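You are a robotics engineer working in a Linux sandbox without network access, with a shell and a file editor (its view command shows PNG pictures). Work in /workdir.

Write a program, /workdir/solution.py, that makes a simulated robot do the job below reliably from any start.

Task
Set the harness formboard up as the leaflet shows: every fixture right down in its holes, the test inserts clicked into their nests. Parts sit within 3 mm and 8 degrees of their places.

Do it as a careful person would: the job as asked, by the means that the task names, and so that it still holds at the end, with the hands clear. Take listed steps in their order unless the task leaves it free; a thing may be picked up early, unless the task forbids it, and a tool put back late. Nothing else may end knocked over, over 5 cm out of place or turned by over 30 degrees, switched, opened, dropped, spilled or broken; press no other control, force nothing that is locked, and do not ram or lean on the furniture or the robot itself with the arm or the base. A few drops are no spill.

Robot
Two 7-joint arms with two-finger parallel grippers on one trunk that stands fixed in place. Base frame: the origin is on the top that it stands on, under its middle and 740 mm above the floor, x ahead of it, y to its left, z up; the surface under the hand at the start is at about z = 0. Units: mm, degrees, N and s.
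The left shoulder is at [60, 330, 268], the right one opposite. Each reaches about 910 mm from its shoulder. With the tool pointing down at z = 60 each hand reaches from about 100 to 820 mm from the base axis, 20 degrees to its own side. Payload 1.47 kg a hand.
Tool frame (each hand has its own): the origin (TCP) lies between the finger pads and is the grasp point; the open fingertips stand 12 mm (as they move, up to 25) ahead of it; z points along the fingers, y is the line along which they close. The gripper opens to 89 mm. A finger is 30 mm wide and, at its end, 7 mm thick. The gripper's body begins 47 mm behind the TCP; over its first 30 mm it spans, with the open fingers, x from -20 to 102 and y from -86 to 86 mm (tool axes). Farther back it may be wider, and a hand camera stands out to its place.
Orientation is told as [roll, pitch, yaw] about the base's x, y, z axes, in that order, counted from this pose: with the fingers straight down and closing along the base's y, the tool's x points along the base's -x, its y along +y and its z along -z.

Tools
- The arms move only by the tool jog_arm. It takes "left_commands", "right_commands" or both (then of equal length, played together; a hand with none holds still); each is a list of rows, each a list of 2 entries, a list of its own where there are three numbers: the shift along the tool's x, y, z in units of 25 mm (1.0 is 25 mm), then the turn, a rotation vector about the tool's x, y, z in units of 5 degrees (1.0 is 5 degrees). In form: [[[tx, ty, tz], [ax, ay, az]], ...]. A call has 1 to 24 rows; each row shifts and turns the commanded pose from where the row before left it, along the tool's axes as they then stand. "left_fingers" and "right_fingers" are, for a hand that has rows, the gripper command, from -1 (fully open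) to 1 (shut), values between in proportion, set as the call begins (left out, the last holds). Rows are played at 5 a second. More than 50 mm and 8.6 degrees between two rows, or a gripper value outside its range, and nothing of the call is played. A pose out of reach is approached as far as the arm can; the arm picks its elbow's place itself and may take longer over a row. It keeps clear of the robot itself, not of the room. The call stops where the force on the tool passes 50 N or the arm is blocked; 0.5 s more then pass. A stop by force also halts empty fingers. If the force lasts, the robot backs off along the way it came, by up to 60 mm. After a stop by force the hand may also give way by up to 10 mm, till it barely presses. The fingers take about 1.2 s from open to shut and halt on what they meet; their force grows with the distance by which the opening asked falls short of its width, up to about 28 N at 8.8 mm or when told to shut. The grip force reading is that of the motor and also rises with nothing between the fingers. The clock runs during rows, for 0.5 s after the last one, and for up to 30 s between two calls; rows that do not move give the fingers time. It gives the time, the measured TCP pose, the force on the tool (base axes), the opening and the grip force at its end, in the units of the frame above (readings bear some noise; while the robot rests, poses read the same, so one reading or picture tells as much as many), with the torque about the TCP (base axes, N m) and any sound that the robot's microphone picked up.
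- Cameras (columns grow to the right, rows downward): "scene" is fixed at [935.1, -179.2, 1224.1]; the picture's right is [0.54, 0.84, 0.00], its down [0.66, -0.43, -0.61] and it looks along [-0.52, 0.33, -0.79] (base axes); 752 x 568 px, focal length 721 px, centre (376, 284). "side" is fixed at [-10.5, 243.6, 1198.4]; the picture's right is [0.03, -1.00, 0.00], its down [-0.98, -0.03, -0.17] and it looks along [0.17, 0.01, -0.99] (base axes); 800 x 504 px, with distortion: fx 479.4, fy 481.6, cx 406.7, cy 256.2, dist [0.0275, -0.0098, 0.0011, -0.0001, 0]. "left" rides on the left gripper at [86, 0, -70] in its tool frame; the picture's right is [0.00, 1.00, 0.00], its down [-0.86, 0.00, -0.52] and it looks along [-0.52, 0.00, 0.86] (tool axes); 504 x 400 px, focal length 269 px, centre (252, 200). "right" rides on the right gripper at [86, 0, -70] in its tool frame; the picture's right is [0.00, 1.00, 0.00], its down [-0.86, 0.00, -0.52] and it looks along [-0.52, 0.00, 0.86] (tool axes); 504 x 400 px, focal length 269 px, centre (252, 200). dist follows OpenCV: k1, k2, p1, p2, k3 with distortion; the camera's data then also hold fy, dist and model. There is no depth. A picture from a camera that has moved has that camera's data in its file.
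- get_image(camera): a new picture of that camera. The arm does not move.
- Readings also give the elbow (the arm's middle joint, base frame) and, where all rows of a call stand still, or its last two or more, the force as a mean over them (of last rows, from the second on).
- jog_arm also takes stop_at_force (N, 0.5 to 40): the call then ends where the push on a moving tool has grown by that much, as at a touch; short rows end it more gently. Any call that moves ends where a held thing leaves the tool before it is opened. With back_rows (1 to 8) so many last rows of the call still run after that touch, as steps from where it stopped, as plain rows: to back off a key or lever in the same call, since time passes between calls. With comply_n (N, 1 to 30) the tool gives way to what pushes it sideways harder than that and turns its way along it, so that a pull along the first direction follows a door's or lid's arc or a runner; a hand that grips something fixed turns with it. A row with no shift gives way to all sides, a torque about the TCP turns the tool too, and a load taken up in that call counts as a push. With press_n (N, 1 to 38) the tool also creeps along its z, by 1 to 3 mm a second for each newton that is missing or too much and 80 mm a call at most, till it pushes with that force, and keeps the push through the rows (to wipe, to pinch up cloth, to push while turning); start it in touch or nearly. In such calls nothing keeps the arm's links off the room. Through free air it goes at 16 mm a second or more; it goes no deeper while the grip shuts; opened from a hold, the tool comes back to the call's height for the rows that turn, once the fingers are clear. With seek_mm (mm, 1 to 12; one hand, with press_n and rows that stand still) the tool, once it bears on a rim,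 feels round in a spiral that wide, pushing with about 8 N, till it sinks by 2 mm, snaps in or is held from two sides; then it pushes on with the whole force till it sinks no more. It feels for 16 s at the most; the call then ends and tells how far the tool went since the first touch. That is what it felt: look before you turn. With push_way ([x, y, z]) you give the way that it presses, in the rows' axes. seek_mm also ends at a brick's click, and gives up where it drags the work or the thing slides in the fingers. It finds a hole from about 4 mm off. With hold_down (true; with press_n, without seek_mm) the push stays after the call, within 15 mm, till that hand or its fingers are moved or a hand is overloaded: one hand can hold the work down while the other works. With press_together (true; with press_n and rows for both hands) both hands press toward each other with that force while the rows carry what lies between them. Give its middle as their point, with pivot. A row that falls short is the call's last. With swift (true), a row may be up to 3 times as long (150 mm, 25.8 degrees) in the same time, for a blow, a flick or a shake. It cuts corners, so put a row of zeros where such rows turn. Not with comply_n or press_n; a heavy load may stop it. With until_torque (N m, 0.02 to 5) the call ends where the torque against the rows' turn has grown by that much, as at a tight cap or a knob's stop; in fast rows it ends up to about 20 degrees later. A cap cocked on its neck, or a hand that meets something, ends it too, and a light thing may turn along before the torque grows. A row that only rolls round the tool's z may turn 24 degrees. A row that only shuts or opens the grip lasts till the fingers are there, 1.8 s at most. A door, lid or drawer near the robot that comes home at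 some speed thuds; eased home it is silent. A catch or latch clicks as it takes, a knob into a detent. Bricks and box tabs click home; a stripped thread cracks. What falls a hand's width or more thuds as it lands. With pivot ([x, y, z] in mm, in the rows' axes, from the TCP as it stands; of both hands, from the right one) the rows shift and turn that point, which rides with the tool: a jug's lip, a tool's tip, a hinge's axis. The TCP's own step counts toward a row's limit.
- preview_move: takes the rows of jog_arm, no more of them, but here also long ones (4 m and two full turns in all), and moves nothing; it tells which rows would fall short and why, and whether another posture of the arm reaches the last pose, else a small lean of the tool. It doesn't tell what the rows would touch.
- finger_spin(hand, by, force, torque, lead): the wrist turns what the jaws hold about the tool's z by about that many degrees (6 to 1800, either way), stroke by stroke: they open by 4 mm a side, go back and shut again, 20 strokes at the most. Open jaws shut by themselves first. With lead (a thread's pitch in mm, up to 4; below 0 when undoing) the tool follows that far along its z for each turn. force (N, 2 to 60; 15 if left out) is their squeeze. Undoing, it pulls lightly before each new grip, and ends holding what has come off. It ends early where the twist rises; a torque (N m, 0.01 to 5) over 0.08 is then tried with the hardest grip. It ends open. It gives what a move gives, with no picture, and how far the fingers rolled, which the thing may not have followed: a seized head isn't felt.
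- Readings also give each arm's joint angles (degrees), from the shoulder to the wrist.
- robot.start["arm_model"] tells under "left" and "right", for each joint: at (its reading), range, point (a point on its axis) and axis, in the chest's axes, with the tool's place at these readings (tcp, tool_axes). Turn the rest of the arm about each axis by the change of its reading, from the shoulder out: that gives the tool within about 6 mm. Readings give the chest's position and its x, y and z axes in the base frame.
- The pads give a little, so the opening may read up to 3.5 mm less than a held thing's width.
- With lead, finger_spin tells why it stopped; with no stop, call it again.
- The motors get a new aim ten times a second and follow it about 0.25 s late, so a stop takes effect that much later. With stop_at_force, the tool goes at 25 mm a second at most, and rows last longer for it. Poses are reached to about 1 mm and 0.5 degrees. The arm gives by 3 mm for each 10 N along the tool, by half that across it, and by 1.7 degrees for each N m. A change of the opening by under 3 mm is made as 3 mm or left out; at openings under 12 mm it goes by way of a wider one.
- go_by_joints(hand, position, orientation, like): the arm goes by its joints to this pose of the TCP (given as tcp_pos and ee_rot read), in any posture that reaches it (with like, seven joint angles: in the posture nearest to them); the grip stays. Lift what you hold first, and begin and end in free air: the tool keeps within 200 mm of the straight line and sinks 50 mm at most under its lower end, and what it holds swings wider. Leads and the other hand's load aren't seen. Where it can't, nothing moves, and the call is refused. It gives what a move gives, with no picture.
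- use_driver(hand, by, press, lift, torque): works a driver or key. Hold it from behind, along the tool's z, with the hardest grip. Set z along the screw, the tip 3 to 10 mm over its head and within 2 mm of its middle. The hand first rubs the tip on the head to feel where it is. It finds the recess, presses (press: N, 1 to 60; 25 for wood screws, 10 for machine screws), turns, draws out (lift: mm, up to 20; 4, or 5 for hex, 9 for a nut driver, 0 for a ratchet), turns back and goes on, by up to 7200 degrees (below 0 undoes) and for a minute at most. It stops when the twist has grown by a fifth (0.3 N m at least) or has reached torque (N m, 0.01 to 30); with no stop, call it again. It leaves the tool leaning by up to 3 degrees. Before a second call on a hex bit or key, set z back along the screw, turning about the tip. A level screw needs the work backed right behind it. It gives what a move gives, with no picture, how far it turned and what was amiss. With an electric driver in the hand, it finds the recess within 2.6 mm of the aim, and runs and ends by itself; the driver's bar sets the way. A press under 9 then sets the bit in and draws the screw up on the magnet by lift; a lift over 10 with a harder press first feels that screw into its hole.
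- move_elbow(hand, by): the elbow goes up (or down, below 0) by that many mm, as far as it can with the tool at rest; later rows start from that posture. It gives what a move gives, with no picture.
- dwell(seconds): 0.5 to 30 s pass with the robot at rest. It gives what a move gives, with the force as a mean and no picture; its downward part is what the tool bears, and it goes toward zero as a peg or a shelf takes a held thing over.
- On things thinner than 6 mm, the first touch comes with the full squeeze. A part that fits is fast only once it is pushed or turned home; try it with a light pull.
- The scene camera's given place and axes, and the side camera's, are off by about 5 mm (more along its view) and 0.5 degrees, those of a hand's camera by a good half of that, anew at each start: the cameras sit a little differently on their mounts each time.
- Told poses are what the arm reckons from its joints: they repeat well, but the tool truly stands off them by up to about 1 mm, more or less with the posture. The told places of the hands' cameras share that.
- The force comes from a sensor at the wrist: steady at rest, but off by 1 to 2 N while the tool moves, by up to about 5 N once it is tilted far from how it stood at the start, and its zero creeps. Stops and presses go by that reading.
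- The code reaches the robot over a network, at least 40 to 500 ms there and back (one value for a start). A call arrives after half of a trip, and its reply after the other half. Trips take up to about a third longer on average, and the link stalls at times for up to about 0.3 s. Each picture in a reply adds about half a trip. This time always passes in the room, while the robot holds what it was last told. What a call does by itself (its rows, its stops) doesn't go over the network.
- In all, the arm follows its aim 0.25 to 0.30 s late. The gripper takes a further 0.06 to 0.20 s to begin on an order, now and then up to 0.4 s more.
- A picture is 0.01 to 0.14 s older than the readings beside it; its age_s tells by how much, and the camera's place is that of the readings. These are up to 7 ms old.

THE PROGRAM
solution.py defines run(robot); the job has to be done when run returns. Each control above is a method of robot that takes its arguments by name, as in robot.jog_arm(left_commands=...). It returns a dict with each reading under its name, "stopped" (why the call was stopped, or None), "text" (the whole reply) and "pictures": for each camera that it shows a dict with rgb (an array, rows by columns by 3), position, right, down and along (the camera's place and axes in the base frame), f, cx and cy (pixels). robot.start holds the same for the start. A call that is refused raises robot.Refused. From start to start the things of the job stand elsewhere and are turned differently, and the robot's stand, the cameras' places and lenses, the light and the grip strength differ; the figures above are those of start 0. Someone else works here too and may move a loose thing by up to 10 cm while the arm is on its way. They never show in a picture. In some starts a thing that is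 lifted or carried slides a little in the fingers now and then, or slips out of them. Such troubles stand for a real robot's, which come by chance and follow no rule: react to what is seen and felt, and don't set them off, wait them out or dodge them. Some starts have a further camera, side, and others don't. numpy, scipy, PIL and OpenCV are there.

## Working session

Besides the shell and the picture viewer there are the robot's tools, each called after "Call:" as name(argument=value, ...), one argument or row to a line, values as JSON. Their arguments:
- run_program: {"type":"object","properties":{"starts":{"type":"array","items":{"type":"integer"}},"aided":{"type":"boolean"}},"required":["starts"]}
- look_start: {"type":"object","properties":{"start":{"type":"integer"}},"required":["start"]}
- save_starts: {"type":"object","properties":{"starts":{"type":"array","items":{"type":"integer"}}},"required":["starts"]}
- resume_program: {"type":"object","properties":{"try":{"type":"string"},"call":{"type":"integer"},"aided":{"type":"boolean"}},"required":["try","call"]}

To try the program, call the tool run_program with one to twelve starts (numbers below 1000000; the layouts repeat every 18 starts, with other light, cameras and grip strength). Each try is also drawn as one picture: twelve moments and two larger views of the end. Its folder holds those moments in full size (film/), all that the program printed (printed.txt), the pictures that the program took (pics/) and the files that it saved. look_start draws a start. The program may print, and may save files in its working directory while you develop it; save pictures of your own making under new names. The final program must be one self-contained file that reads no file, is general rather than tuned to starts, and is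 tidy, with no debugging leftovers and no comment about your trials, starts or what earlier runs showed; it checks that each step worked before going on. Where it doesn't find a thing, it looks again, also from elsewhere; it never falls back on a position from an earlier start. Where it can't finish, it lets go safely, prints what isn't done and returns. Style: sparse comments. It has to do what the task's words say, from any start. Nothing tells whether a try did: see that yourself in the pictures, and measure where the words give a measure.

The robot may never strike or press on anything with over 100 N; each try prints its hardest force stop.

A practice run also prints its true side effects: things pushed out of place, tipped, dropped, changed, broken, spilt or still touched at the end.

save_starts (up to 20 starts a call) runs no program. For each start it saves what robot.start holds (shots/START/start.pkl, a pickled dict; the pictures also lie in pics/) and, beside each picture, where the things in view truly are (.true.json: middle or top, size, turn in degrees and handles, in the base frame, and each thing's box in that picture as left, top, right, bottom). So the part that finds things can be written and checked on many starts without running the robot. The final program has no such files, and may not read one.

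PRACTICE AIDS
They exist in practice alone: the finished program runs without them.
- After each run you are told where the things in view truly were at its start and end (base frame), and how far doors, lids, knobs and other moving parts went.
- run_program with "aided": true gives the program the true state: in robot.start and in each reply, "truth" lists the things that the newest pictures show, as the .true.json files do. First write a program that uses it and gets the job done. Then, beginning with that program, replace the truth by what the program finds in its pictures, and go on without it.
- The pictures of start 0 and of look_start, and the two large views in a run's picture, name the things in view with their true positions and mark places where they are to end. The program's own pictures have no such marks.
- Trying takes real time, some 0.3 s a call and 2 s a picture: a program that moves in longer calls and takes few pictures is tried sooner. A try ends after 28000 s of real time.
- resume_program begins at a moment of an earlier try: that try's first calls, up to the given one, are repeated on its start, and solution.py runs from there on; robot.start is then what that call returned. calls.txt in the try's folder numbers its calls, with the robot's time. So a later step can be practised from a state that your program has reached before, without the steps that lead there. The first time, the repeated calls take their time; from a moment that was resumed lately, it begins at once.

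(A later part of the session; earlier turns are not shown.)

Call:
run_program(
  starts=[93,94,95,96,97,98],
  aided=false,
)

```text
start 93: the program ran to its end; ended at 1663 s after 898 calls; force stops 0; side effects: none; picture: runs/041_start93/film.png
truly, at the start (base frame, mm): orange routing fork middle [462.0, 713.0, 32.0], turned -71.0 degrees; orange routing fork middle [163.0, 734.0, 8.0], turned 145.0 degrees; blue routing fork middle [472.0, 564.0, 32.0], turned -179.0 degrees; blue routing fork middle [126.0, 580.0, 32.0], turned 161.0 degrees; blue routing fork middle [108.0, 760.0, 32.0], turned 78.0 degrees; blue routing fork middle [569.0, 622.0, 32.0], turned -132.0 degrees; corner post middle [368.0, 823.0, 29.0], turned 33.0 degrees; corner sleeve middle [403.0, -29.0, 29.0], turned 97.0 degrees; corner post middle [343.0, 556.0, 29.0], turned -31.0 degrees; corner sleeve middle [345.0, -200.0, 13.0], turned -68.0 degrees; red connector nest middle [350.0, -25.0, 20.0], turned -90.0 degrees; green connector nest middle [240.0, -25.0, 20.0], turned -90.0 degrees; yellow connector nest middle [295.0, -25.0, 20.0], turned -90.0 degrees; test insert middle [420.0, -191.0, 11.0], turned 162.0 degrees; test insert middle [255.0, -93.0, 27.0], turned 113.0 degrees; test insert middle [367.0, -102.0, 27.0], turned -95.0 degrees
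truly, at the end (base frame, mm): orange routing fork middle [325.0, 425.0, 48.0], turned -90.0 degrees; orange routing fork middle [325.0, 360.0, 48.0], turned -90.0 degrees; blue routing fork middle [400.0, 160.0, 48.0], turned 90.0 degrees; blue routing fork middle [290.0, 265.0, 48.0], turned 52.0 degrees; blue routing fork middle [250.0, 160.0, 48.0], turned -90.0 degrees; blue routing fork middle [361.0, 265.0, 48.0], turned -51.0 degrees; corner post middle [379.0, 209.0, 45.0], turned 157.0 degrees; corner sleeve middle [272.0, 208.0, 51.0], turned -10.0 degrees; corner post middle [271.0, 208.0, 45.0], turned -143.0 degrees; corner sleeve middle [379.0, 209.0, 51.0], turned -164.0 degrees; red connector nest middle [324.0, 500.0, 32.0], turned 90.0 degrees; green connector nest middle [400.0, 97.0, 32.0], turned -90.0 degrees; yellow connector nest middle [250.0, 97.0, 32.0], turned -90.0 degrees; test insert middle [400.0, 92.0, 52.0], turned -90.0 degrees; test insert middle [250.0, 92.0, 52.0], turned 90.0 degrees; test insert middle [324.0, 505.0, 52.0], turned 90.0 degrees
Trouble: no clear way for the arm
Trouble: no clear way for the arm
Trouble: no clear way for the arm
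All parts are seated.

start 94: the program ran to its end; ended at 1690 s after 952 calls; force stops 0; side effects: none; picture: runs/041_start94/film.png
truly, at the start (base frame, mm): orange routing fork middle [113.0, 165.0, 8.0], turned 179.0 degrees; orange routing fork middle [452.0, 198.0, 32.0], turned -175.0 degrees; blue routing fork middle [121.0, -166.0, 32.0], turned -100.0 degrees; blue routing fork middle [66.0, 224.0, 32.0], turned -141.0 degrees; blue routing fork middle [305.0, 252.0, 32.0], turned -78.0 degrees; blue routing fork middle [32.0, -127.0, 32.0], turned -159.0 degrees; corner post middle [514.0, 169.0, 29.0], turned 172.0 degrees; corner sleeve middle [378.0, -675.0, 29.0], turned 88.0 degrees; corner post middle [366.0, 17.0, 29.0], turned -100.0 degrees; corner sleeve middle [97.0, -646.0, 13.0], turned 55.0 degrees; red connector nest middle [300.0, -575.0, 20.0], turned -90.0 degrees; green connector nest middle [57.0, -480.0, 16.0], turned 91.0 degrees; yellow connector nest middle [245.0, -575.0, 20.0], turned -90.0 degrees; test insert middle [266.0, -691.0, 27.0], turned -71.0 degrees; test insert middle [126.0, -692.0, 11.0], turned -5.0 degrees; test insert middle [258.0, -632.0, 27.0], turned -81.0 degrees
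truly, at the end (base frame, mm): orange routing fork middle [275.0, -190.0, 48.0], turned -90.0 degrees; orange routing fork middle [275.0, -125.0, 48.0], turned -90.0 degrees; blue routing fork middle [239.0, -285.0, 48.0], turned -128.0 degrees; blue routing fork middle [200.0, -390.0, 48.0], turned -90.0 degrees; blue routing fork middle [350.0, -390.0, 48.0], turned 89.0 degrees; blue routing fork middle [310.0, -285.0, 48.0], turned -51.0 degrees; corner post middle [330.0, -342.0, 45.0], turned 75.0 degrees; corner sleeve middle [220.0, -341.0, 51.0], turned 149.0 degrees; corner post middle [221.0, -342.0, 45.0], turned -15.0 degrees; corner sleeve middle [330.0, -342.0, 51.0], turned -159.0 degrees; red connector nest middle [275.0, -50.0, 32.0], turned 90.0 degrees; green connector nest middle [350.0, -453.0, 32.0], turned -90.0 degrees; yellow connector nest middle [200.0, -453.0, 32.0], turned -90.0 degrees; test insert middle [275.0, -45.0, 52.0], turned 91.0 degrees; test insert middle [350.0, -458.0, 52.0], turned -89.0 degrees; test insert middle [200.0, -458.0, 52.0], turned -90.0 degrees
Trouble: the insert was not gripped
All parts are seated.

start 95: the program ran to its end; ended at 1700 s after 876 calls; force stops 0; side effects: none; picture: runs/041_start95/film.png
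truly, at the start (base frame, mm): orange routing fork middle [442.0, -101.0, 32.0], turned 72.0 degrees; orange routing fork middle [22.0, -180.0, 32.0], turned 94.0 degrees; blue routing fork middle [264.0, 282.0, 32.0], turned -27.0 degrees; blue routing fork middle [203.0, 255.0, 32.0], turned 21.0 degrees; blue routing fork middle [49.0, -77.0, 32.0], turned -9.0 degrees; blue routing fork middle [56.0, 213.0, 32.0], turned 79.0 degrees; corner post middle [403.0, 195.0, 29.0], turned 166.0 degrees; corner sleeve middle [193.0, -731.0, 13.0], turned -1.0 degrees; corner post middle [60.0, 108.0, 29.0], turned -168.0 degrees; corner sleeve middle [376.0, -743.0, 13.0], turned -111.0 degrees; red connector nest middle [300.0, -575.0, 20.0], turned -90.0 degrees; green connector nest middle [190.0, -575.0, 20.0], turned -90.0 degrees; yellow connector nest middle [245.0, -575.0, 20.0], turned -90.0 degrees; test insert middle [267.0, -727.0, 11.0], turned -144.0 degrees; test insert middle [107.0, -589.0, 11.0], turned 93.0 degrees; test insert middle [236.0, -640.0, 27.0], turned -138.0 degrees
truly, at the end (base frame, mm): orange routing fork middle [275.0, -125.0, 48.0], turned 90.0 degrees; orange routing fork middle [275.0, -190.0, 48.0], turned 90.0 degrees; blue routing fork middle [350.0, -390.0, 48.0], turned -90.0 degrees; blue routing fork middle [310.0, -285.0, 48.0], turned 128.0 degrees; blue routing fork middle [240.0, -285.0, 48.0], turned 52.0 degrees; blue routing fork middle [200.0, -390.0, 48.0], turned -90.0 degrees; corner post middle [221.0, -342.0, 45.0], turned 165.0 degrees; corner sleeve middle [220.0, -343.0, 51.0], turned -66.0 degrees; corner post middle [329.0, -342.0, 45.0], turned 74.0 degrees; corner sleeve middle [329.0, -342.0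, 51.0], turned 25.0 degrees; red connector nest middle [275.0, -50.0, 32.0], turned 91.0 degrees; green connector nest middle [350.0, -452.0, 32.0], turned -90.0 degrees; yellow connector nest middle [200.0, -453.0, 32.0], turned -90.0 degrees; test insert middle [275.0, -45.0, 52.0], turned 93.0 degrees; test insert middle [350.0, -457.0, 52.0], turned 90.0 degrees; test insert middle [200.0, -458.0, 52.0], turned -90.0 degrees
Trouble: the right arm can't come down there
All parts are seated.

start 96: the program ran to its end; ended at 1592 s after 777 calls; force stops 0; side effects: none; picture: runs/041_start96/film.png
truly, at the start (base frame, mm): orange routing fork middle [150.0, 44.0, 32.0], turned -151.0 degrees; orange routing fork middle [147.0, 113.0, 32.0], turned 17.0 degrees; blue routing fork middle [65.0, 156.0, 32.0], turned 173.0 degrees; blue routing fork middle [258.0, 435.0, 32.0], turned -34.0 degrees; blue routing fork middle [524.0, 241.0, 32.0], turned -169.0 degrees; blue routing fork middle [273.0, 394.0, 8.0], turned 90.0 degrees; corner post middle [496.0, 282.0, 9.0], turned 87.0 degrees; corner sleeve middle [478.0, -137.0, 13.0], turned -62.0 degrees; corner post middle [102.0, 214.0, 29.0], turned 16.0 degrees; corner sleeve middle [187.0, -522.0, 13.0], turned -33.0 degrees; red connector nest middle [447.0, -362.0, 17.0], turned -175.0 degrees; green connector nest middle [240.0, -425.0, 20.0], turned -90.0 degrees; yellow connector nest middle [309.0, -369.0, 19.0], turned -24.0 degrees; test insert middle [326.0, -446.0, 27.0], turned -94.0 degrees; test insert middle [240.0, -510.0, 31.0], turned -90.0 degrees; test insert middle [331.0, -507.0, 31.0], turned -120.0 degrees
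truly, at the end (base frame, mm): orange routing fork middle [325.0, -40.0, 48.0], turned -90.0 degrees; orange routing fork middle [325.0, 25.0, 48.0], turned 90.0 degrees; blue routing fork middle [361.0, -135.0, 48.0], turned 128.0 degrees; blue routing fork middle [290.0, -135.0, 48.0], turned -128.0 degrees; blue routing fork middle [250.0, -240.0, 48.0], turned -90.0 degrees; blue routing fork middle [400.0, -240.0, 48.0], turned 90.0 degrees; corner post middle [271.0, -192.0, 45.0], turned 90.0 degrees; corner sleeve middle [379.0, -192.0, 51.0], turned 179.0 degrees; corner post middle [379.0, -192.0, 45.0], turned 134.0 degrees; corner sleeve middle [270.0, -192.0, 51.0], turned 16.0 degrees; red connector nest middle [325.0, 100.0, 32.0], turned 90.0 degrees; green connector nest middle [400.0, -303.0, 32.0], turned -90.0 degrees; yellow connector nest middle [250.0, -303.0, 32.0], turned -90.0 degrees; test insert middle [325.0, 105.0, 52.0], turned -89.0 degrees; test insert middle [250.0, -308.0, 52.0], turned -90.0 degrees; test insert middle [400.0, -308.0, 52.0], turned -90.0 degrees
Trouble: no clear way for the arm
Trouble: no clear way for the arm
Trouble: no clear way for the arm
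All parts are seated.

start 97: the program ran to its end; ended at 1756 s after 1010 calls; force stops 0; side effects: none; picture: runs/041_start97/film.png
truly, at the start (base frame, mm): orange routing fork middle [432.0, 296.0, 8.0], turned -38.0 degrees; orange routing fork middle [27.0, 141.0, 32.0], turned -119.0 degrees; blue routing fork middle [76.0, -11.0, 32.0], turned 179.0 degrees; blue routing fork middle [100.0, -120.0, 32.0], turned 96.0 degrees; blue routing fork middle [275.0, 466.0, 32.0], turned 60.0 degrees; blue routing fork middle [532.0, 246.0, 32.0], turned -19.0 degrees; corner post middle [46.0, 218.0, 29.0], turned -70.0 degrees; corner sleeve middle [290.0, -447.0, 29.0], turned 27.0 degrees; corner post middle [106.0, 413.0, 29.0], turned -12.0 degrees; corner sleeve middle [149.0, -548.0, 13.0], turned 107.0 degrees; red connector nest middle [300.0, -375.0, 20.0], turned -90.0 degrees; green connector nest middle [190.0, -375.0, 20.0], turned -90.0 degrees; yellow connector nest middle [245.0, -375.0, 20.0], turned -90.0 degrees; test insert middle [397.0, -530.0, 11.0], turned -127.0 degrees; test insert middle [198.0, -445.0, 27.0], turned 47.0 degrees; test insert middle [262.0, -531.0, 11.0], turned 50.0 degrees
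truly, at the end (base frame, mm): orange routing fork middle [275.0, 75.0, 48.0], turned 90.0 degrees; orange routing fork middle [275.0, 10.0, 48.0], turned -90.0 degrees; blue routing fork middle [350.0, -190.0, 48.0], turned 90.0 degrees; blue routing fork middle [200.0, -190.0, 48.0], turned 90.0 degrees; blue routing fork middle [240.0, -85.0, 48.0], turned 51.0 degrees; blue routing fork middle [311.0, -85.0, 48.0], turned 129.0 degrees; corner post middle [221.0, -142.0, 45.0], turned -74.0 degrees; corner sleeve middle [329.0, -141.0, 51.0], turned 149.0 degrees; corner post middle [329.0, -142.0, 45.0], turned -119.0 degrees; corner sleeve middle [221.0, -142.0, 51.0], turned -142.0 degrees; red connector nest middle [275.0, 150.0, 32.0], turned 90.0 degrees; green connector nest middle [350.0, -253.0, 32.0], turned -90.0 degrees; yellow connector nest middle [200.0, -253.0, 32.0], turned -90.0 degrees; test insert middle [275.0, 155.0, 52.0], turned 90.0 degrees; test insert middle [350.0, -258.0, 52.0], turned 90.0 degrees; test insert middle [200.0, -258.0, 52.0], turned 90.0 degrees
All parts are seated.

start 98: the program ran to its end; ended at 1593 s after 837 calls; force stops 0; side effects: none; picture: runs/041_start98/film.png
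truly, at the start (base frame, mm): orange routing fork middle [502.0, 664.0, 32.0], turned -126.0 degrees; orange routing fork middle [513.0, 365.0, 32.0], turned 94.0 degrees; blue routing fork middle [325.0, 717.0, 32.0], turned 27.0 degrees; blue routing fork middle [364.0, 452.0, 32.0], turned -79.0 degrees; blue routing fork middle [148.0, 565.0, 32.0], turned 41.0 degrees; blue routing fork middle [162.0, 396.0, 32.0], turned -107.0 degrees; corner post middle [126.0, 681.0, 29.0], turned -151.0 degrees; corner sleeve middle [478.0, -60.0, 13.0], turned -3.0 degrees; corner post middle [235.0, 465.0, 29.0], turned -22.0 degrees; corner sleeve middle [156.0, -220.0, 13.0], turned -61.0 degrees; red connector nest middle [350.0, -125.0, 20.0], turned -90.0 degrees; green connector nest middle [240.0, -125.0, 20.0], turned -90.0 degrees; yellow connector nest middle [295.0, -125.0, 20.0], turned -90.0 degrees; test insert middle [356.0, -281.0, 11.0], turned 123.0 degrees; test insert middle [183.0, -291.0, 11.0], turned -3.0 degrees; test insert middle [266.0, -293.0, 11.0], turned -140.0 degrees
truly, at the end (base frame, mm): orange routing fork middle [325.0, 325.0, 48.0], turned 90.0 degrees; orange routing fork middle [325.0, 260.0, 48.0], turned 90.0 degrees; blue routing fork middle [400.0, 60.0, 48.0], turned 90.0 degrees; blue routing fork middle [360.0, 165.0, 48.0], turned -52.0 degrees; blue routing fork middle [250.0, 60.0, 48.0], turned 90.0 degrees; blue routing fork middle [289.0, 165.0, 48.0], turned -128.0 degrees; corner post middle [379.0, 108.0, 45.0], turned -52.0 degrees; corner sleeve middle [272.0, 108.0, 51.0], turned -101.0 degrees; corner post middle [272.0, 108.0, 45.0], turned -76.0 degrees; corner sleeve middle [380.0, 108.0, 51.0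], turned 122.0 degrees; red connector nest middle [325.0, 400.0, 32.0], turned 90.0 degrees; green connector nest middle [400.0, -3.0, 32.0], turned -90.0 degrees; yellow connector nest middle [250.0, -3.0, 32.0], turned -90.0 degrees; test insert middle [250.0, -8.0, 52.0], turned 90.0 degrees; test insert middle [400.0, -8.0, 52.0], turned -90.0 degrees; test insert middle [325.0, 405.0, 52.0], turned 90.0 degrees
Trouble: the insert is not right down in its seat
All parts are seated.
```

```bash
cd /workdir && cmp solution.py dev/solution_041.py && echo same; ls runs | tail -8
```

```text
same
039_start88
040_start88
041_start93
041_start94
041_start95
041_start96
041_start97
041_start98
```

Call:
run_program(
  starts=[100,101,102,103,104,106],
  aided=false,
)

```text
start 100: the program ran to its end; ended at 1617 s after 960 calls; force stops 0; side effects: none; picture: runs/042_start100/film.png
truly, at the start (base frame, mm): orange routing fork middle [434.0, 160.0, 8.0], turned -29.0 degrees; orange routing fork middle [181.0, 10.0, 32.0], turned -2.0 degrees; blue routing fork middle [267.0, 4.0, 21.0], turned 95.0 degrees; blue routing fork middle [3.0, 145.0, 32.0], turned 75.0 degrees; blue routing fork middle [379.0, 266.0, 32.0], turned -157.0 degrees; blue routing fork middle [450.0, 10.0, 32.0], turned -14.0 degrees; corner post middle [343.0, 6.0, 21.0], turned -78.0 degrees; corner sleeve middle [266.0, -645.0, 29.0], turned 92.0 degrees; corner post middle [5.0, -95.0, 29.0], turned -34.0 degrees; corner sleeve middle [394.0, -512.0, 13.0], turned -116.0 degrees; red connector nest middle [300.0, -575.0, 20.0], turned -90.0 degrees; green connector nest middle [190.0, -575.0, 20.0], turned -90.0 degrees; yellow connector nest middle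 [245.0, -575.0, 20.0], turned -90.0 degrees; test insert middle [425.0, -699.0, 14.0], turned -14.0 degrees; test insert middle [194.0, -730.0, 11.0], turned -59.0 degrees; test insert middle [278.0, -728.0, 11.0], turned 151.0 degrees
truly, at the end (base frame, mm): orange routing fork middle [275.0, -125.0, 48.0], turned 90.0 degrees; orange routing fork middle [275.0, -190.0, 48.0], turned -90.0 degrees; blue routing fork middle [350.0, -390.0, 48.0], turned -90.0 degrees; blue routing fork middle [200.0, -390.0, 48.0], turned 90.0 degrees; blue routing fork middle [310.0, -285.0, 48.0], turned 129.0 degrees; blue routing fork middle [240.0, -285.0, 48.0], turned -128.0 degrees; corner post middle [330.0, -341.0, 45.0], turned -165.0 degrees; corner sleeve middle [330.0, -341.0, 51.0], turned 19.0 degrees; corner post middle [222.0, -342.0, 45.0], turned 45.0 degrees; corner sleeve middle [222.0, -342.0, 51.0], turned -54.0 degrees; red connector nest middle [275.0, -50.0, 32.0], turned 90.0 degrees; green connector nest middle [350.0, -453.0, 32.0], turned -90.0 degrees; yellow connector nest middle [200.0, -453.0, 32.0], turned -90.0 degrees; test insert middle [275.0, -45.0, 52.0], turned -90.0 degrees; test insert middle [200.0, -458.0, 52.0], turned -90.0 degrees; test insert middle [350.0, -458.0, 52.0], turned 89.0 degrees
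Trouble: the green nest did not come up
Trouble: the yellow nest slipped out
All parts are seated.

start 101: the program ran to its end; ended at 1794 s after 933 calls; force stops 0; side effects: none; picture: runs/042_start101/film.png
truly, at the start (base frame, mm): orange routing fork middle [178.0, 454.0, 8.0], turned 66.0 degrees; orange routing fork middle [189.0, 193.0, 32.0], turned 101.0 degrees; blue routing fork middle [111.0, 132.0, 32.0], turned -48.0 degrees; blue routing fork middle [219.0, 589.0, 32.0], turned -73.0 degrees; blue routing fork middle [301.0, 525.0, 32.0], turned -105.0 degrees; blue routing fork middle [400.0, 571.0, 32.0], turned 77.0 degrees; corner post middle [456.0, 568.0, 29.0], turned 140.0 degrees; corner sleeve middle [156.0, -84.0, 13.0], turned 151.0 degrees; corner post middle [475.0, 177.0, 29.0], turned 10.0 degrees; corner sleeve middle [332.0, -415.0, 13.0], turned 0.0 degrees; red connector nest middle [400.0, -218.0, 15.0], turned -177.0 degrees; green connector nest middle [240.0, -275.0, 20.0], turned -90.0 degrees; yellow connector nest middle [321.0, -217.0, 15.0], turned -1.0 degrees; test insert middle [391.0, -457.0, 11.0], turned 73.0 degrees; test insert middle [296.0, -333.0, 27.0], turned -55.0 degrees; test insert middle [387.0, -325.0, 27.0], turned -75.0 degrees
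truly, at the end (base frame, mm): orange routing fork middle [325.0, 175.0, 48.0], turned -91.0 degrees; orange routing fork middle [325.0, 110.0, 48.0], turned -90.0 degrees; blue routing fork middle [400.0, -90.0, 48.0], turned 90.0 degrees; blue routing fork middle [250.0, -90.0, 48.0], turned -90.0 degrees; blue routing fork middle [289.0, 15.0, 48.0], turned 52.0 degrees; blue routing fork middle [361.0, 15.0, 48.0], turned -52.0 degrees; corner post middle [271.0, -42.0, 45.0], turned 144.0 degrees; corner sleeve middle [380.0, -41.0, 51.0], turned 33.0 degrees; corner post middle [379.0, -42.0, 45.0], turned 15.0 degrees; corner sleeve middle [272.0, -41.0, 51.0], turned 88.0 degrees; red connector nest middle [325.0, 250.0, 32.0], turned 90.0 degrees; green connector nest middle [400.0, -153.0, 32.0], turned -90.0 degrees; yellow connector nest middle [250.0, -153.0, 32.0], turned -90.0 degrees; test insert middle [250.0, -158.0, 52.0], turned 89.0 degrees; test insert middle [400.0, -158.0, 52.0], turned 90.0 degrees; test insert middle [325.0, 255.0, 52.0], turned -89.0 degrees
Trouble: the insert was not gripped
Trouble: no clear way for the arm
Trouble: no clear way for the arm
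Trouble: no clear way for the arm
All parts are seated.

start 102: the program ran to its end; ended at 1505 s after 870 calls; force stops 0; side effects: none; picture: runs/042_start102/film.png
truly, at the start (base frame, mm): orange routing fork middle [241.0, 404.0, 21.0], turned 90.0 degrees; orange routing fork middle [178.0, 517.0, 8.0], turned -75.0 degrees; blue routing fork middle [492.0, 579.0, 8.0], turned -24.0 degrees; blue routing fork middle [453.0, 277.0, 32.0], turned -20.0 degrees; blue routing fork middle [484.0, 413.0, 32.0], turned -18.0 degrees; blue routing fork middle [165.0, 626.0, 32.0], turned 2.0 degrees; corner post middle [227.0, 611.0, 29.0], turned -38.0 degrees; corner sleeve middle [180.0, -94.0, 13.0], turned 65.0 degrees; corner post middle [403.0, 406.0, 21.0], turned 28.0 degrees; corner sleeve middle [403.0, -163.0, 29.0], turned -5.0 degrees; red connector nest middle [350.0, -175.0, 20.0], turned -90.0 degrees; green connector nest middle [240.0, -175.0, 20.0], turned -90.0 degrees; yellow connector nest middle [295.0, -175.0, 20.0], turned -90.0 degrees; test insert middle [395.0, -344.0, 11.0], turned 1.0 degrees; test insert middle [342.0, -300.0, 27.0], turned -91.0 degrees; test insert middle [325.0, -238.0, 27.0], turned 62.0 degrees
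truly, at the end (base frame, mm): orange routing fork middle [325.0, 210.0, 48.0], turned -90.0 degrees; orange routing fork middle [325.0, 275.0, 48.0], turned -89.0 degrees; blue routing fork middle [250.0, 10.0, 48.0], turned -90.0 degrees; blue routing fork middle [289.0, 115.0, 48.0], turned -128.0 degrees; blue routing fork middle [400.0, 10.0, 48.0], turned -90.0 degrees; blue routing fork middle [361.0, 115.0, 48.0], turned -52.0 degrees; corner post middle [271.0, 59.0, 45.0], turned -164.0 degrees; corner sleeve middle [271.0, 59.0, 51.0], turned -104.0 degrees; corner post middle [379.0, 58.0, 45.0], turned 30.0 degrees; corner sleeve middle [379.0, 58.0, 51.0], turned -7.0 degrees; red connector nest middle [324.0, 350.0, 32.0], turned 90.0 degrees; green connector nest middle [400.0, -52.0, 32.0], turned -90.0 degrees; yellow connector nest middle [250.0, -53.0, 32.0], turned -90.0 degrees; test insert middle [400.0, -57.0, 52.0], turned 90.0 degrees; test insert middle [250.0, -58.0, 52.0], turned -90.0 degrees; test insert middle [324.0, 355.0, 52.0], turned -90.0 degrees
Trouble: no clear way for the arm
Trouble: no clear way for the arm
Trouble: no clear way for the arm
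Trouble: the orange fork was not gripped
All parts are seated.

start 103: the program ran to its end; ended at 1446 s after 830 calls; force stops 0; side effects: none; picture: runs/042_start103/film.png
truly, at the start (base frame, mm): orange routing fork middle [91.0, 53.0, 32.0], turned -150.0 degrees; orange routing fork middle [351.0, 316.0, 32.0], turned 55.0 degrees; blue routing fork middle [381.0, 66.0, 32.0], turned -113.0 degrees; blue routing fork middle [388.0, 303.0, 8.0], turned -86.0 degrees; blue routing fork middle [77.0, 155.0, 8.0], turned 5.0 degrees; blue routing fork middle [508.0, 11.0, 32.0], turned -166.0 degrees; corner post middle [154.0, 161.0, 9.0], turned 103.0 degrees; corner sleeve middle [163.0, -442.0, 13.0], turned 66.0 degrees; corner post middle [245.0, 264.0, 29.0], turned 120.0 degrees; corner sleeve middle [455.0, -627.0, 13.0], turned -165.0 degrees; red connector nest middle [350.0, -525.0, 20.0], turned -90.0 degrees; green connector nest middle [176.0, -561.0, 16.0], turned -49.0 degrees; yellow connector nest middle [295.0, -525.0, 20.0], turned -90.0 degrees; test insert middle [369.0, -703.0, 11.0], turned 44.0 degrees; test insert middle [154.0, -641.0, 11.0], turned -27.0 degrees; test insert middle [264.0, -674.0, 11.0], turned 99.0 degrees
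truly, at the end (base frame, mm): orange routing fork middle [325.0, -75.0, 48.0], turned -90.0 degrees; orange routing fork middle [325.0, -140.0, 48.0], turned 90.0 degrees; blue routing fork middle [400.0, -340.0, 48.0], turned -91.0 degrees; blue routing fork middle [360.0, -235.0, 48.0], turned -52.0 degrees; blue routing fork middle [289.0, -235.0, 48.0], turned -128.0 degrees; blue routing fork middle [250.0, -340.0, 48.0], turned 90.0 degrees; corner post middle [380.0, -291.0, 45.0], turned 135.0 degrees; corner sleeve middle [270.0, -293.0, 51.0], turned 163.0 degrees; corner post middle [271.0, -292.0, 45.0], turned 55.0 degrees; corner sleeve middle [379.0, -291.0, 51.0], turned -79.0 degrees; red connector nest middle [325.0, 0.0, 32.0], turned 90.0 degrees; green connector nest middle [400.0, -403.0, 32.0], turned -90.0 degrees; yellow connector nest middle [250.0, -403.0, 32.0], turned -90.0 degrees; test insert middle [250.0, -408.0, 52.0], turned -90.0 degrees; test insert middle [325.0, 5.0, 52.0], turned 90.0 degrees; test insert middle [400.0, -408.0, 52.0], turned 90.0 degrees
Trouble: the insert was not gripped
All parts are seated.

start 104: the program ran to its end; ended at 1435 s after 857 calls; force stops 0; side effects: none; picture: runs/042_start104/film.png
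truly, at the start (base frame, mm): orange routing fork middle [259.0, 314.0, 32.0], turned -20.0 degrees; orange routing fork middle [100.0, -33.0, 32.0], turned -59.0 degrees; blue routing fork middle [307.0, 68.0, 32.0], turned -104.0 degrees; blue routing fork middle [479.0, -8.0, 32.0], turned -19.0 degrees; blue routing fork middle [533.0, 149.0, 32.0], turned -121.0 degrees; blue routing fork middle [493.0, 215.0, 8.0], turned 37.0 degrees; corner post middle [80.0, 149.0, 29.0], turned -14.0 degrees; corner sleeve middle [455.0, -300.0, 13.0], turned -128.0 degrees; corner post middle [421.0, 268.0, 29.0], turned 56.0 degrees; corner sleeve middle [190.0, -387.0, 13.0], turned 15.0 degrees; red connector nest middle [466.0, -527.0, 15.0], turned -44.0 degrees; green connector nest middle [240.0, -525.0, 20.0], turned -90.0 degrees; yellow connector nest middle [295.0, -525.0, 20.0], turned -90.0 degrees; test insert middle [351.0, -682.0, 14.0], turned -63.0 degrees; test insert middle [234.0, -627.0, 27.0], turned 145.0 degrees; test insert middle [309.0, -605.0, 31.0], turned -117.0 degrees
truly, at the end (base frame, mm): orange routing fork middle [325.0, -75.0, 48.0], turned 90.0 degrees; orange routing fork middle [325.0, -140.0, 48.0], turned -90.0 degrees; blue routing fork middle [400.0, -340.0, 48.0], turned 90.0 degrees; blue routing fork middle [250.0, -340.0, 48.0], turned 90.0 degrees; blue routing fork middle [360.0, -235.0, 48.0], turned -52.0 degrees; blue routing fork middle [290.0, -235.0, 48.0], turned 53.0 degrees; corner post middle [379.0, -292.0, 45.0], turned -82.0 degrees; corner sleeve middle [379.0, -291.0, 51.0], turned 113.0 degrees; corner post middle [271.0, -292.0, 45.0], turned -27.0 degrees; corner sleeve middle [271.0, -292.0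, 51.0], turned 46.0 degrees; red connector nest middle [325.0, 0.0, 32.0], turned 90.0 degrees; green connector nest middle [400.0, -403.0, 32.0], turned -90.0 degrees; yellow connector nest middle [250.0, -403.0, 32.0], turned -90.0 degrees; test insert middle [250.0, -408.0, 52.0], turned 90.0 degrees; test insert middle [400.0, -408.0, 52.0], turned 90.0 degrees; test insert middle [325.0, 5.0, 52.0], turned 89.0 degrees
Trouble: the green nest did not come up
Trouble: no clear way for the arm
Trouble: no clear way for the arm
Trouble: no clear way for the arm
All parts are seated.

start 106: the program ran to its end; ended at 1552 s after 889 calls; force stops 0; side effects: none; picture: runs/042_start106/film.png
truly, at the start (base frame, mm): orange routing fork middle [287.0, 356.0, 32.0], turned 72.0 degrees; orange routing fork middle [269.0, 611.0, 32.0], turned -25.0 degrees; blue routing fork middle [474.0, 325.0, 8.0], turned 150.0 degrees; blue routing fork middle [156.0, 195.0, 32.0], turned 3.0 degrees; blue routing fork middle [104.0, 436.0, 32.0], turned 162.0 degrees; blue routing fork middle [450.0, 469.0, 32.0], turned -5.0 degrees; corner post middle [511.0, 438.0, 29.0], turned 158.0 degrees; corner sleeve middle [349.0, -160.0, 13.0], turned 103.0 degrees; corner post middle [361.0, 625.0, 29.0], turned -135.0 degrees; corner sleeve middle [502.0, -310.0, 13.0], turned -64.0 degrees; red connector nest middle [350.0, -225.0, 20.0], turned -90.0 degrees; green connector nest middle [240.0, -225.0, 20.0], turned -90.0 degrees; yellow connector nest middle [295.0, -225.0, 20.0], turned -90.0 degrees; test insert middle [385.0, -310.0, 27.0], turned -48.0 degrees; test insert middle [258.0, -399.0, 11.0], turned -65.0 degrees; test insert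 middle [308.0, -305.0, 27.0], turned 98.0 degrees
truly, at the end (base frame, mm): orange routing fork middle [325.0, 225.0, 48.0], turned 90.0 degrees; orange routing fork middle [325.0, 160.0, 48.0], turned 90.0 degrees; blue routing fork middle [289.0, 65.0, 48.0], turned -128.0 degrees; blue routing fork middle [400.0, -40.0, 48.0], turned -90.0 degrees; blue routing fork middle [250.0, -40.0, 48.0], turned -90.0 degrees; blue routing fork middle [360.0, 65.0, 48.0], turned 128.0 degrees; corner post middle [271.0, 8.0, 45.0], turned 21.0 degrees; corner sleeve middle [271.0, 9.0, 51.0], turned 12.0 degrees; corner post middle [379.0, 8.0, 45.0], turned 19.0 degrees; corner sleeve middle [379.0, 9.0, 51.0], turned 116.0 degrees; red connector nest middle [325.0, 300.0, 32.0], turned 90.0 degrees; green connector nest middle [400.0, -103.0, 32.0], turned -90.0 degrees; yellow connector nest middle [250.0, -103.0, 32.0], turned -90.0 degrees; test insert middle [400.0, -108.0, 52.0], turned 90.0 degrees; test insert middle [325.0, 305.0, 52.0], turned -90.0 degrees; test insert middle [250.0, -108.0, 52.0], turned 90.0 degrees
All parts are seated.
```

```bash
cd /workdir; cmp solution.py dev/solution_041.py && cmp solution.py runs/042_start106/solution.py && echo "same as the file that was run"; grep -nE "note\(|[^._]open\(|pickle|truth|traceback|import os|import sys" solution.py; echo "--- comments:"; grep -n "#" solution.py | grep -v -- "-----" | cut -c1-150; echo "--- troubles:"; cat runs/041_start*/printed.txt runs/042_start*/printed.txt | sort | uniq -c
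```

```text
same as the file that was run
--- comments:
235:# The leaflet's plan in the board's frame, in its order: part, place, turn.
295:# Ranges of hue, of richness (saturation, raised for bright pixels), of saturation and of brightness.
494:# Spheres (link, x, y, z, radius) round the right arm as it points straight up, from its shoulder.
502:# Spheres (x, y, z, radius) in the tool's frame: the gripper's body, that with its camera, and a finger.
1376:# Where the pads may bear: closing direction, width, the points of the two faces, and a cost.
1424:# Heights over its seat at which a part meets its holes and between which it may be let go; and how deep it sinks.
1429:# A hand at a part: the part's pose, the tool's, the jaws' play, and the pose and posture from which it comes down.
1657:# The sides that may be up when a part is put down on the way, with a cost for the risk that it topples or rolls.
1979:        # An insert stands proud until it has clicked, and the black sleeve looks nearer than it is.
2025:        # Small steps keep the snap gentle, and giving way sideways keeps the push straight.
--- troubles:
     12 All parts are seated.
     15 Trouble: no clear way for the arm
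      2 Trouble: the green nest did not come up
      1 Trouble: the insert is not right down in its seat
      3 Trouble: the insert was not gripped
      1 Trouble: the orange fork was not gripped
      1 Trouble: the right arm can't come down there
      1 Trouble: the yellow nest slipped out
```

View /workdir/runs/042_start100/film.png

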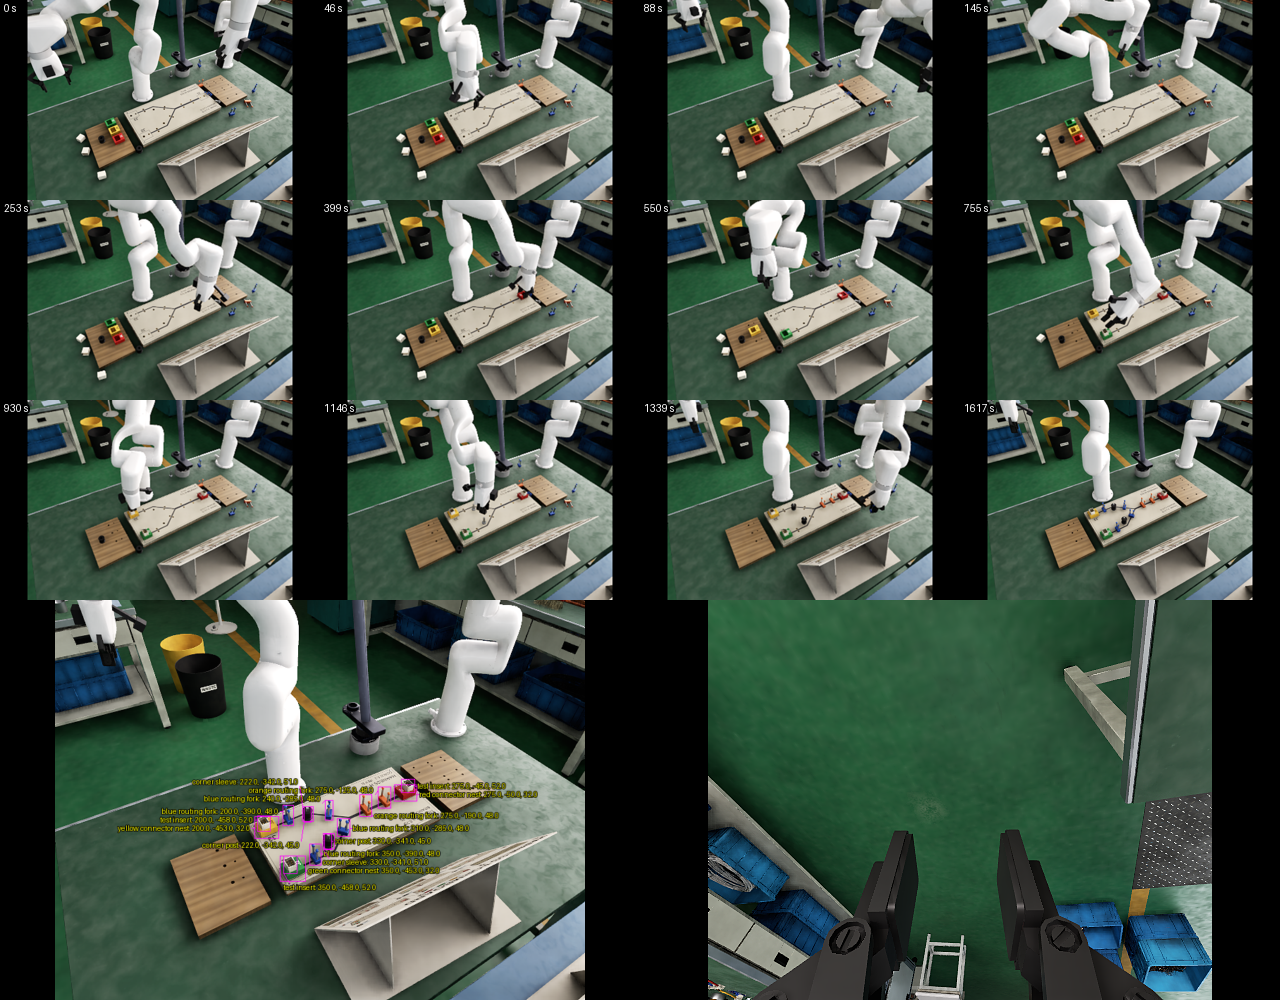

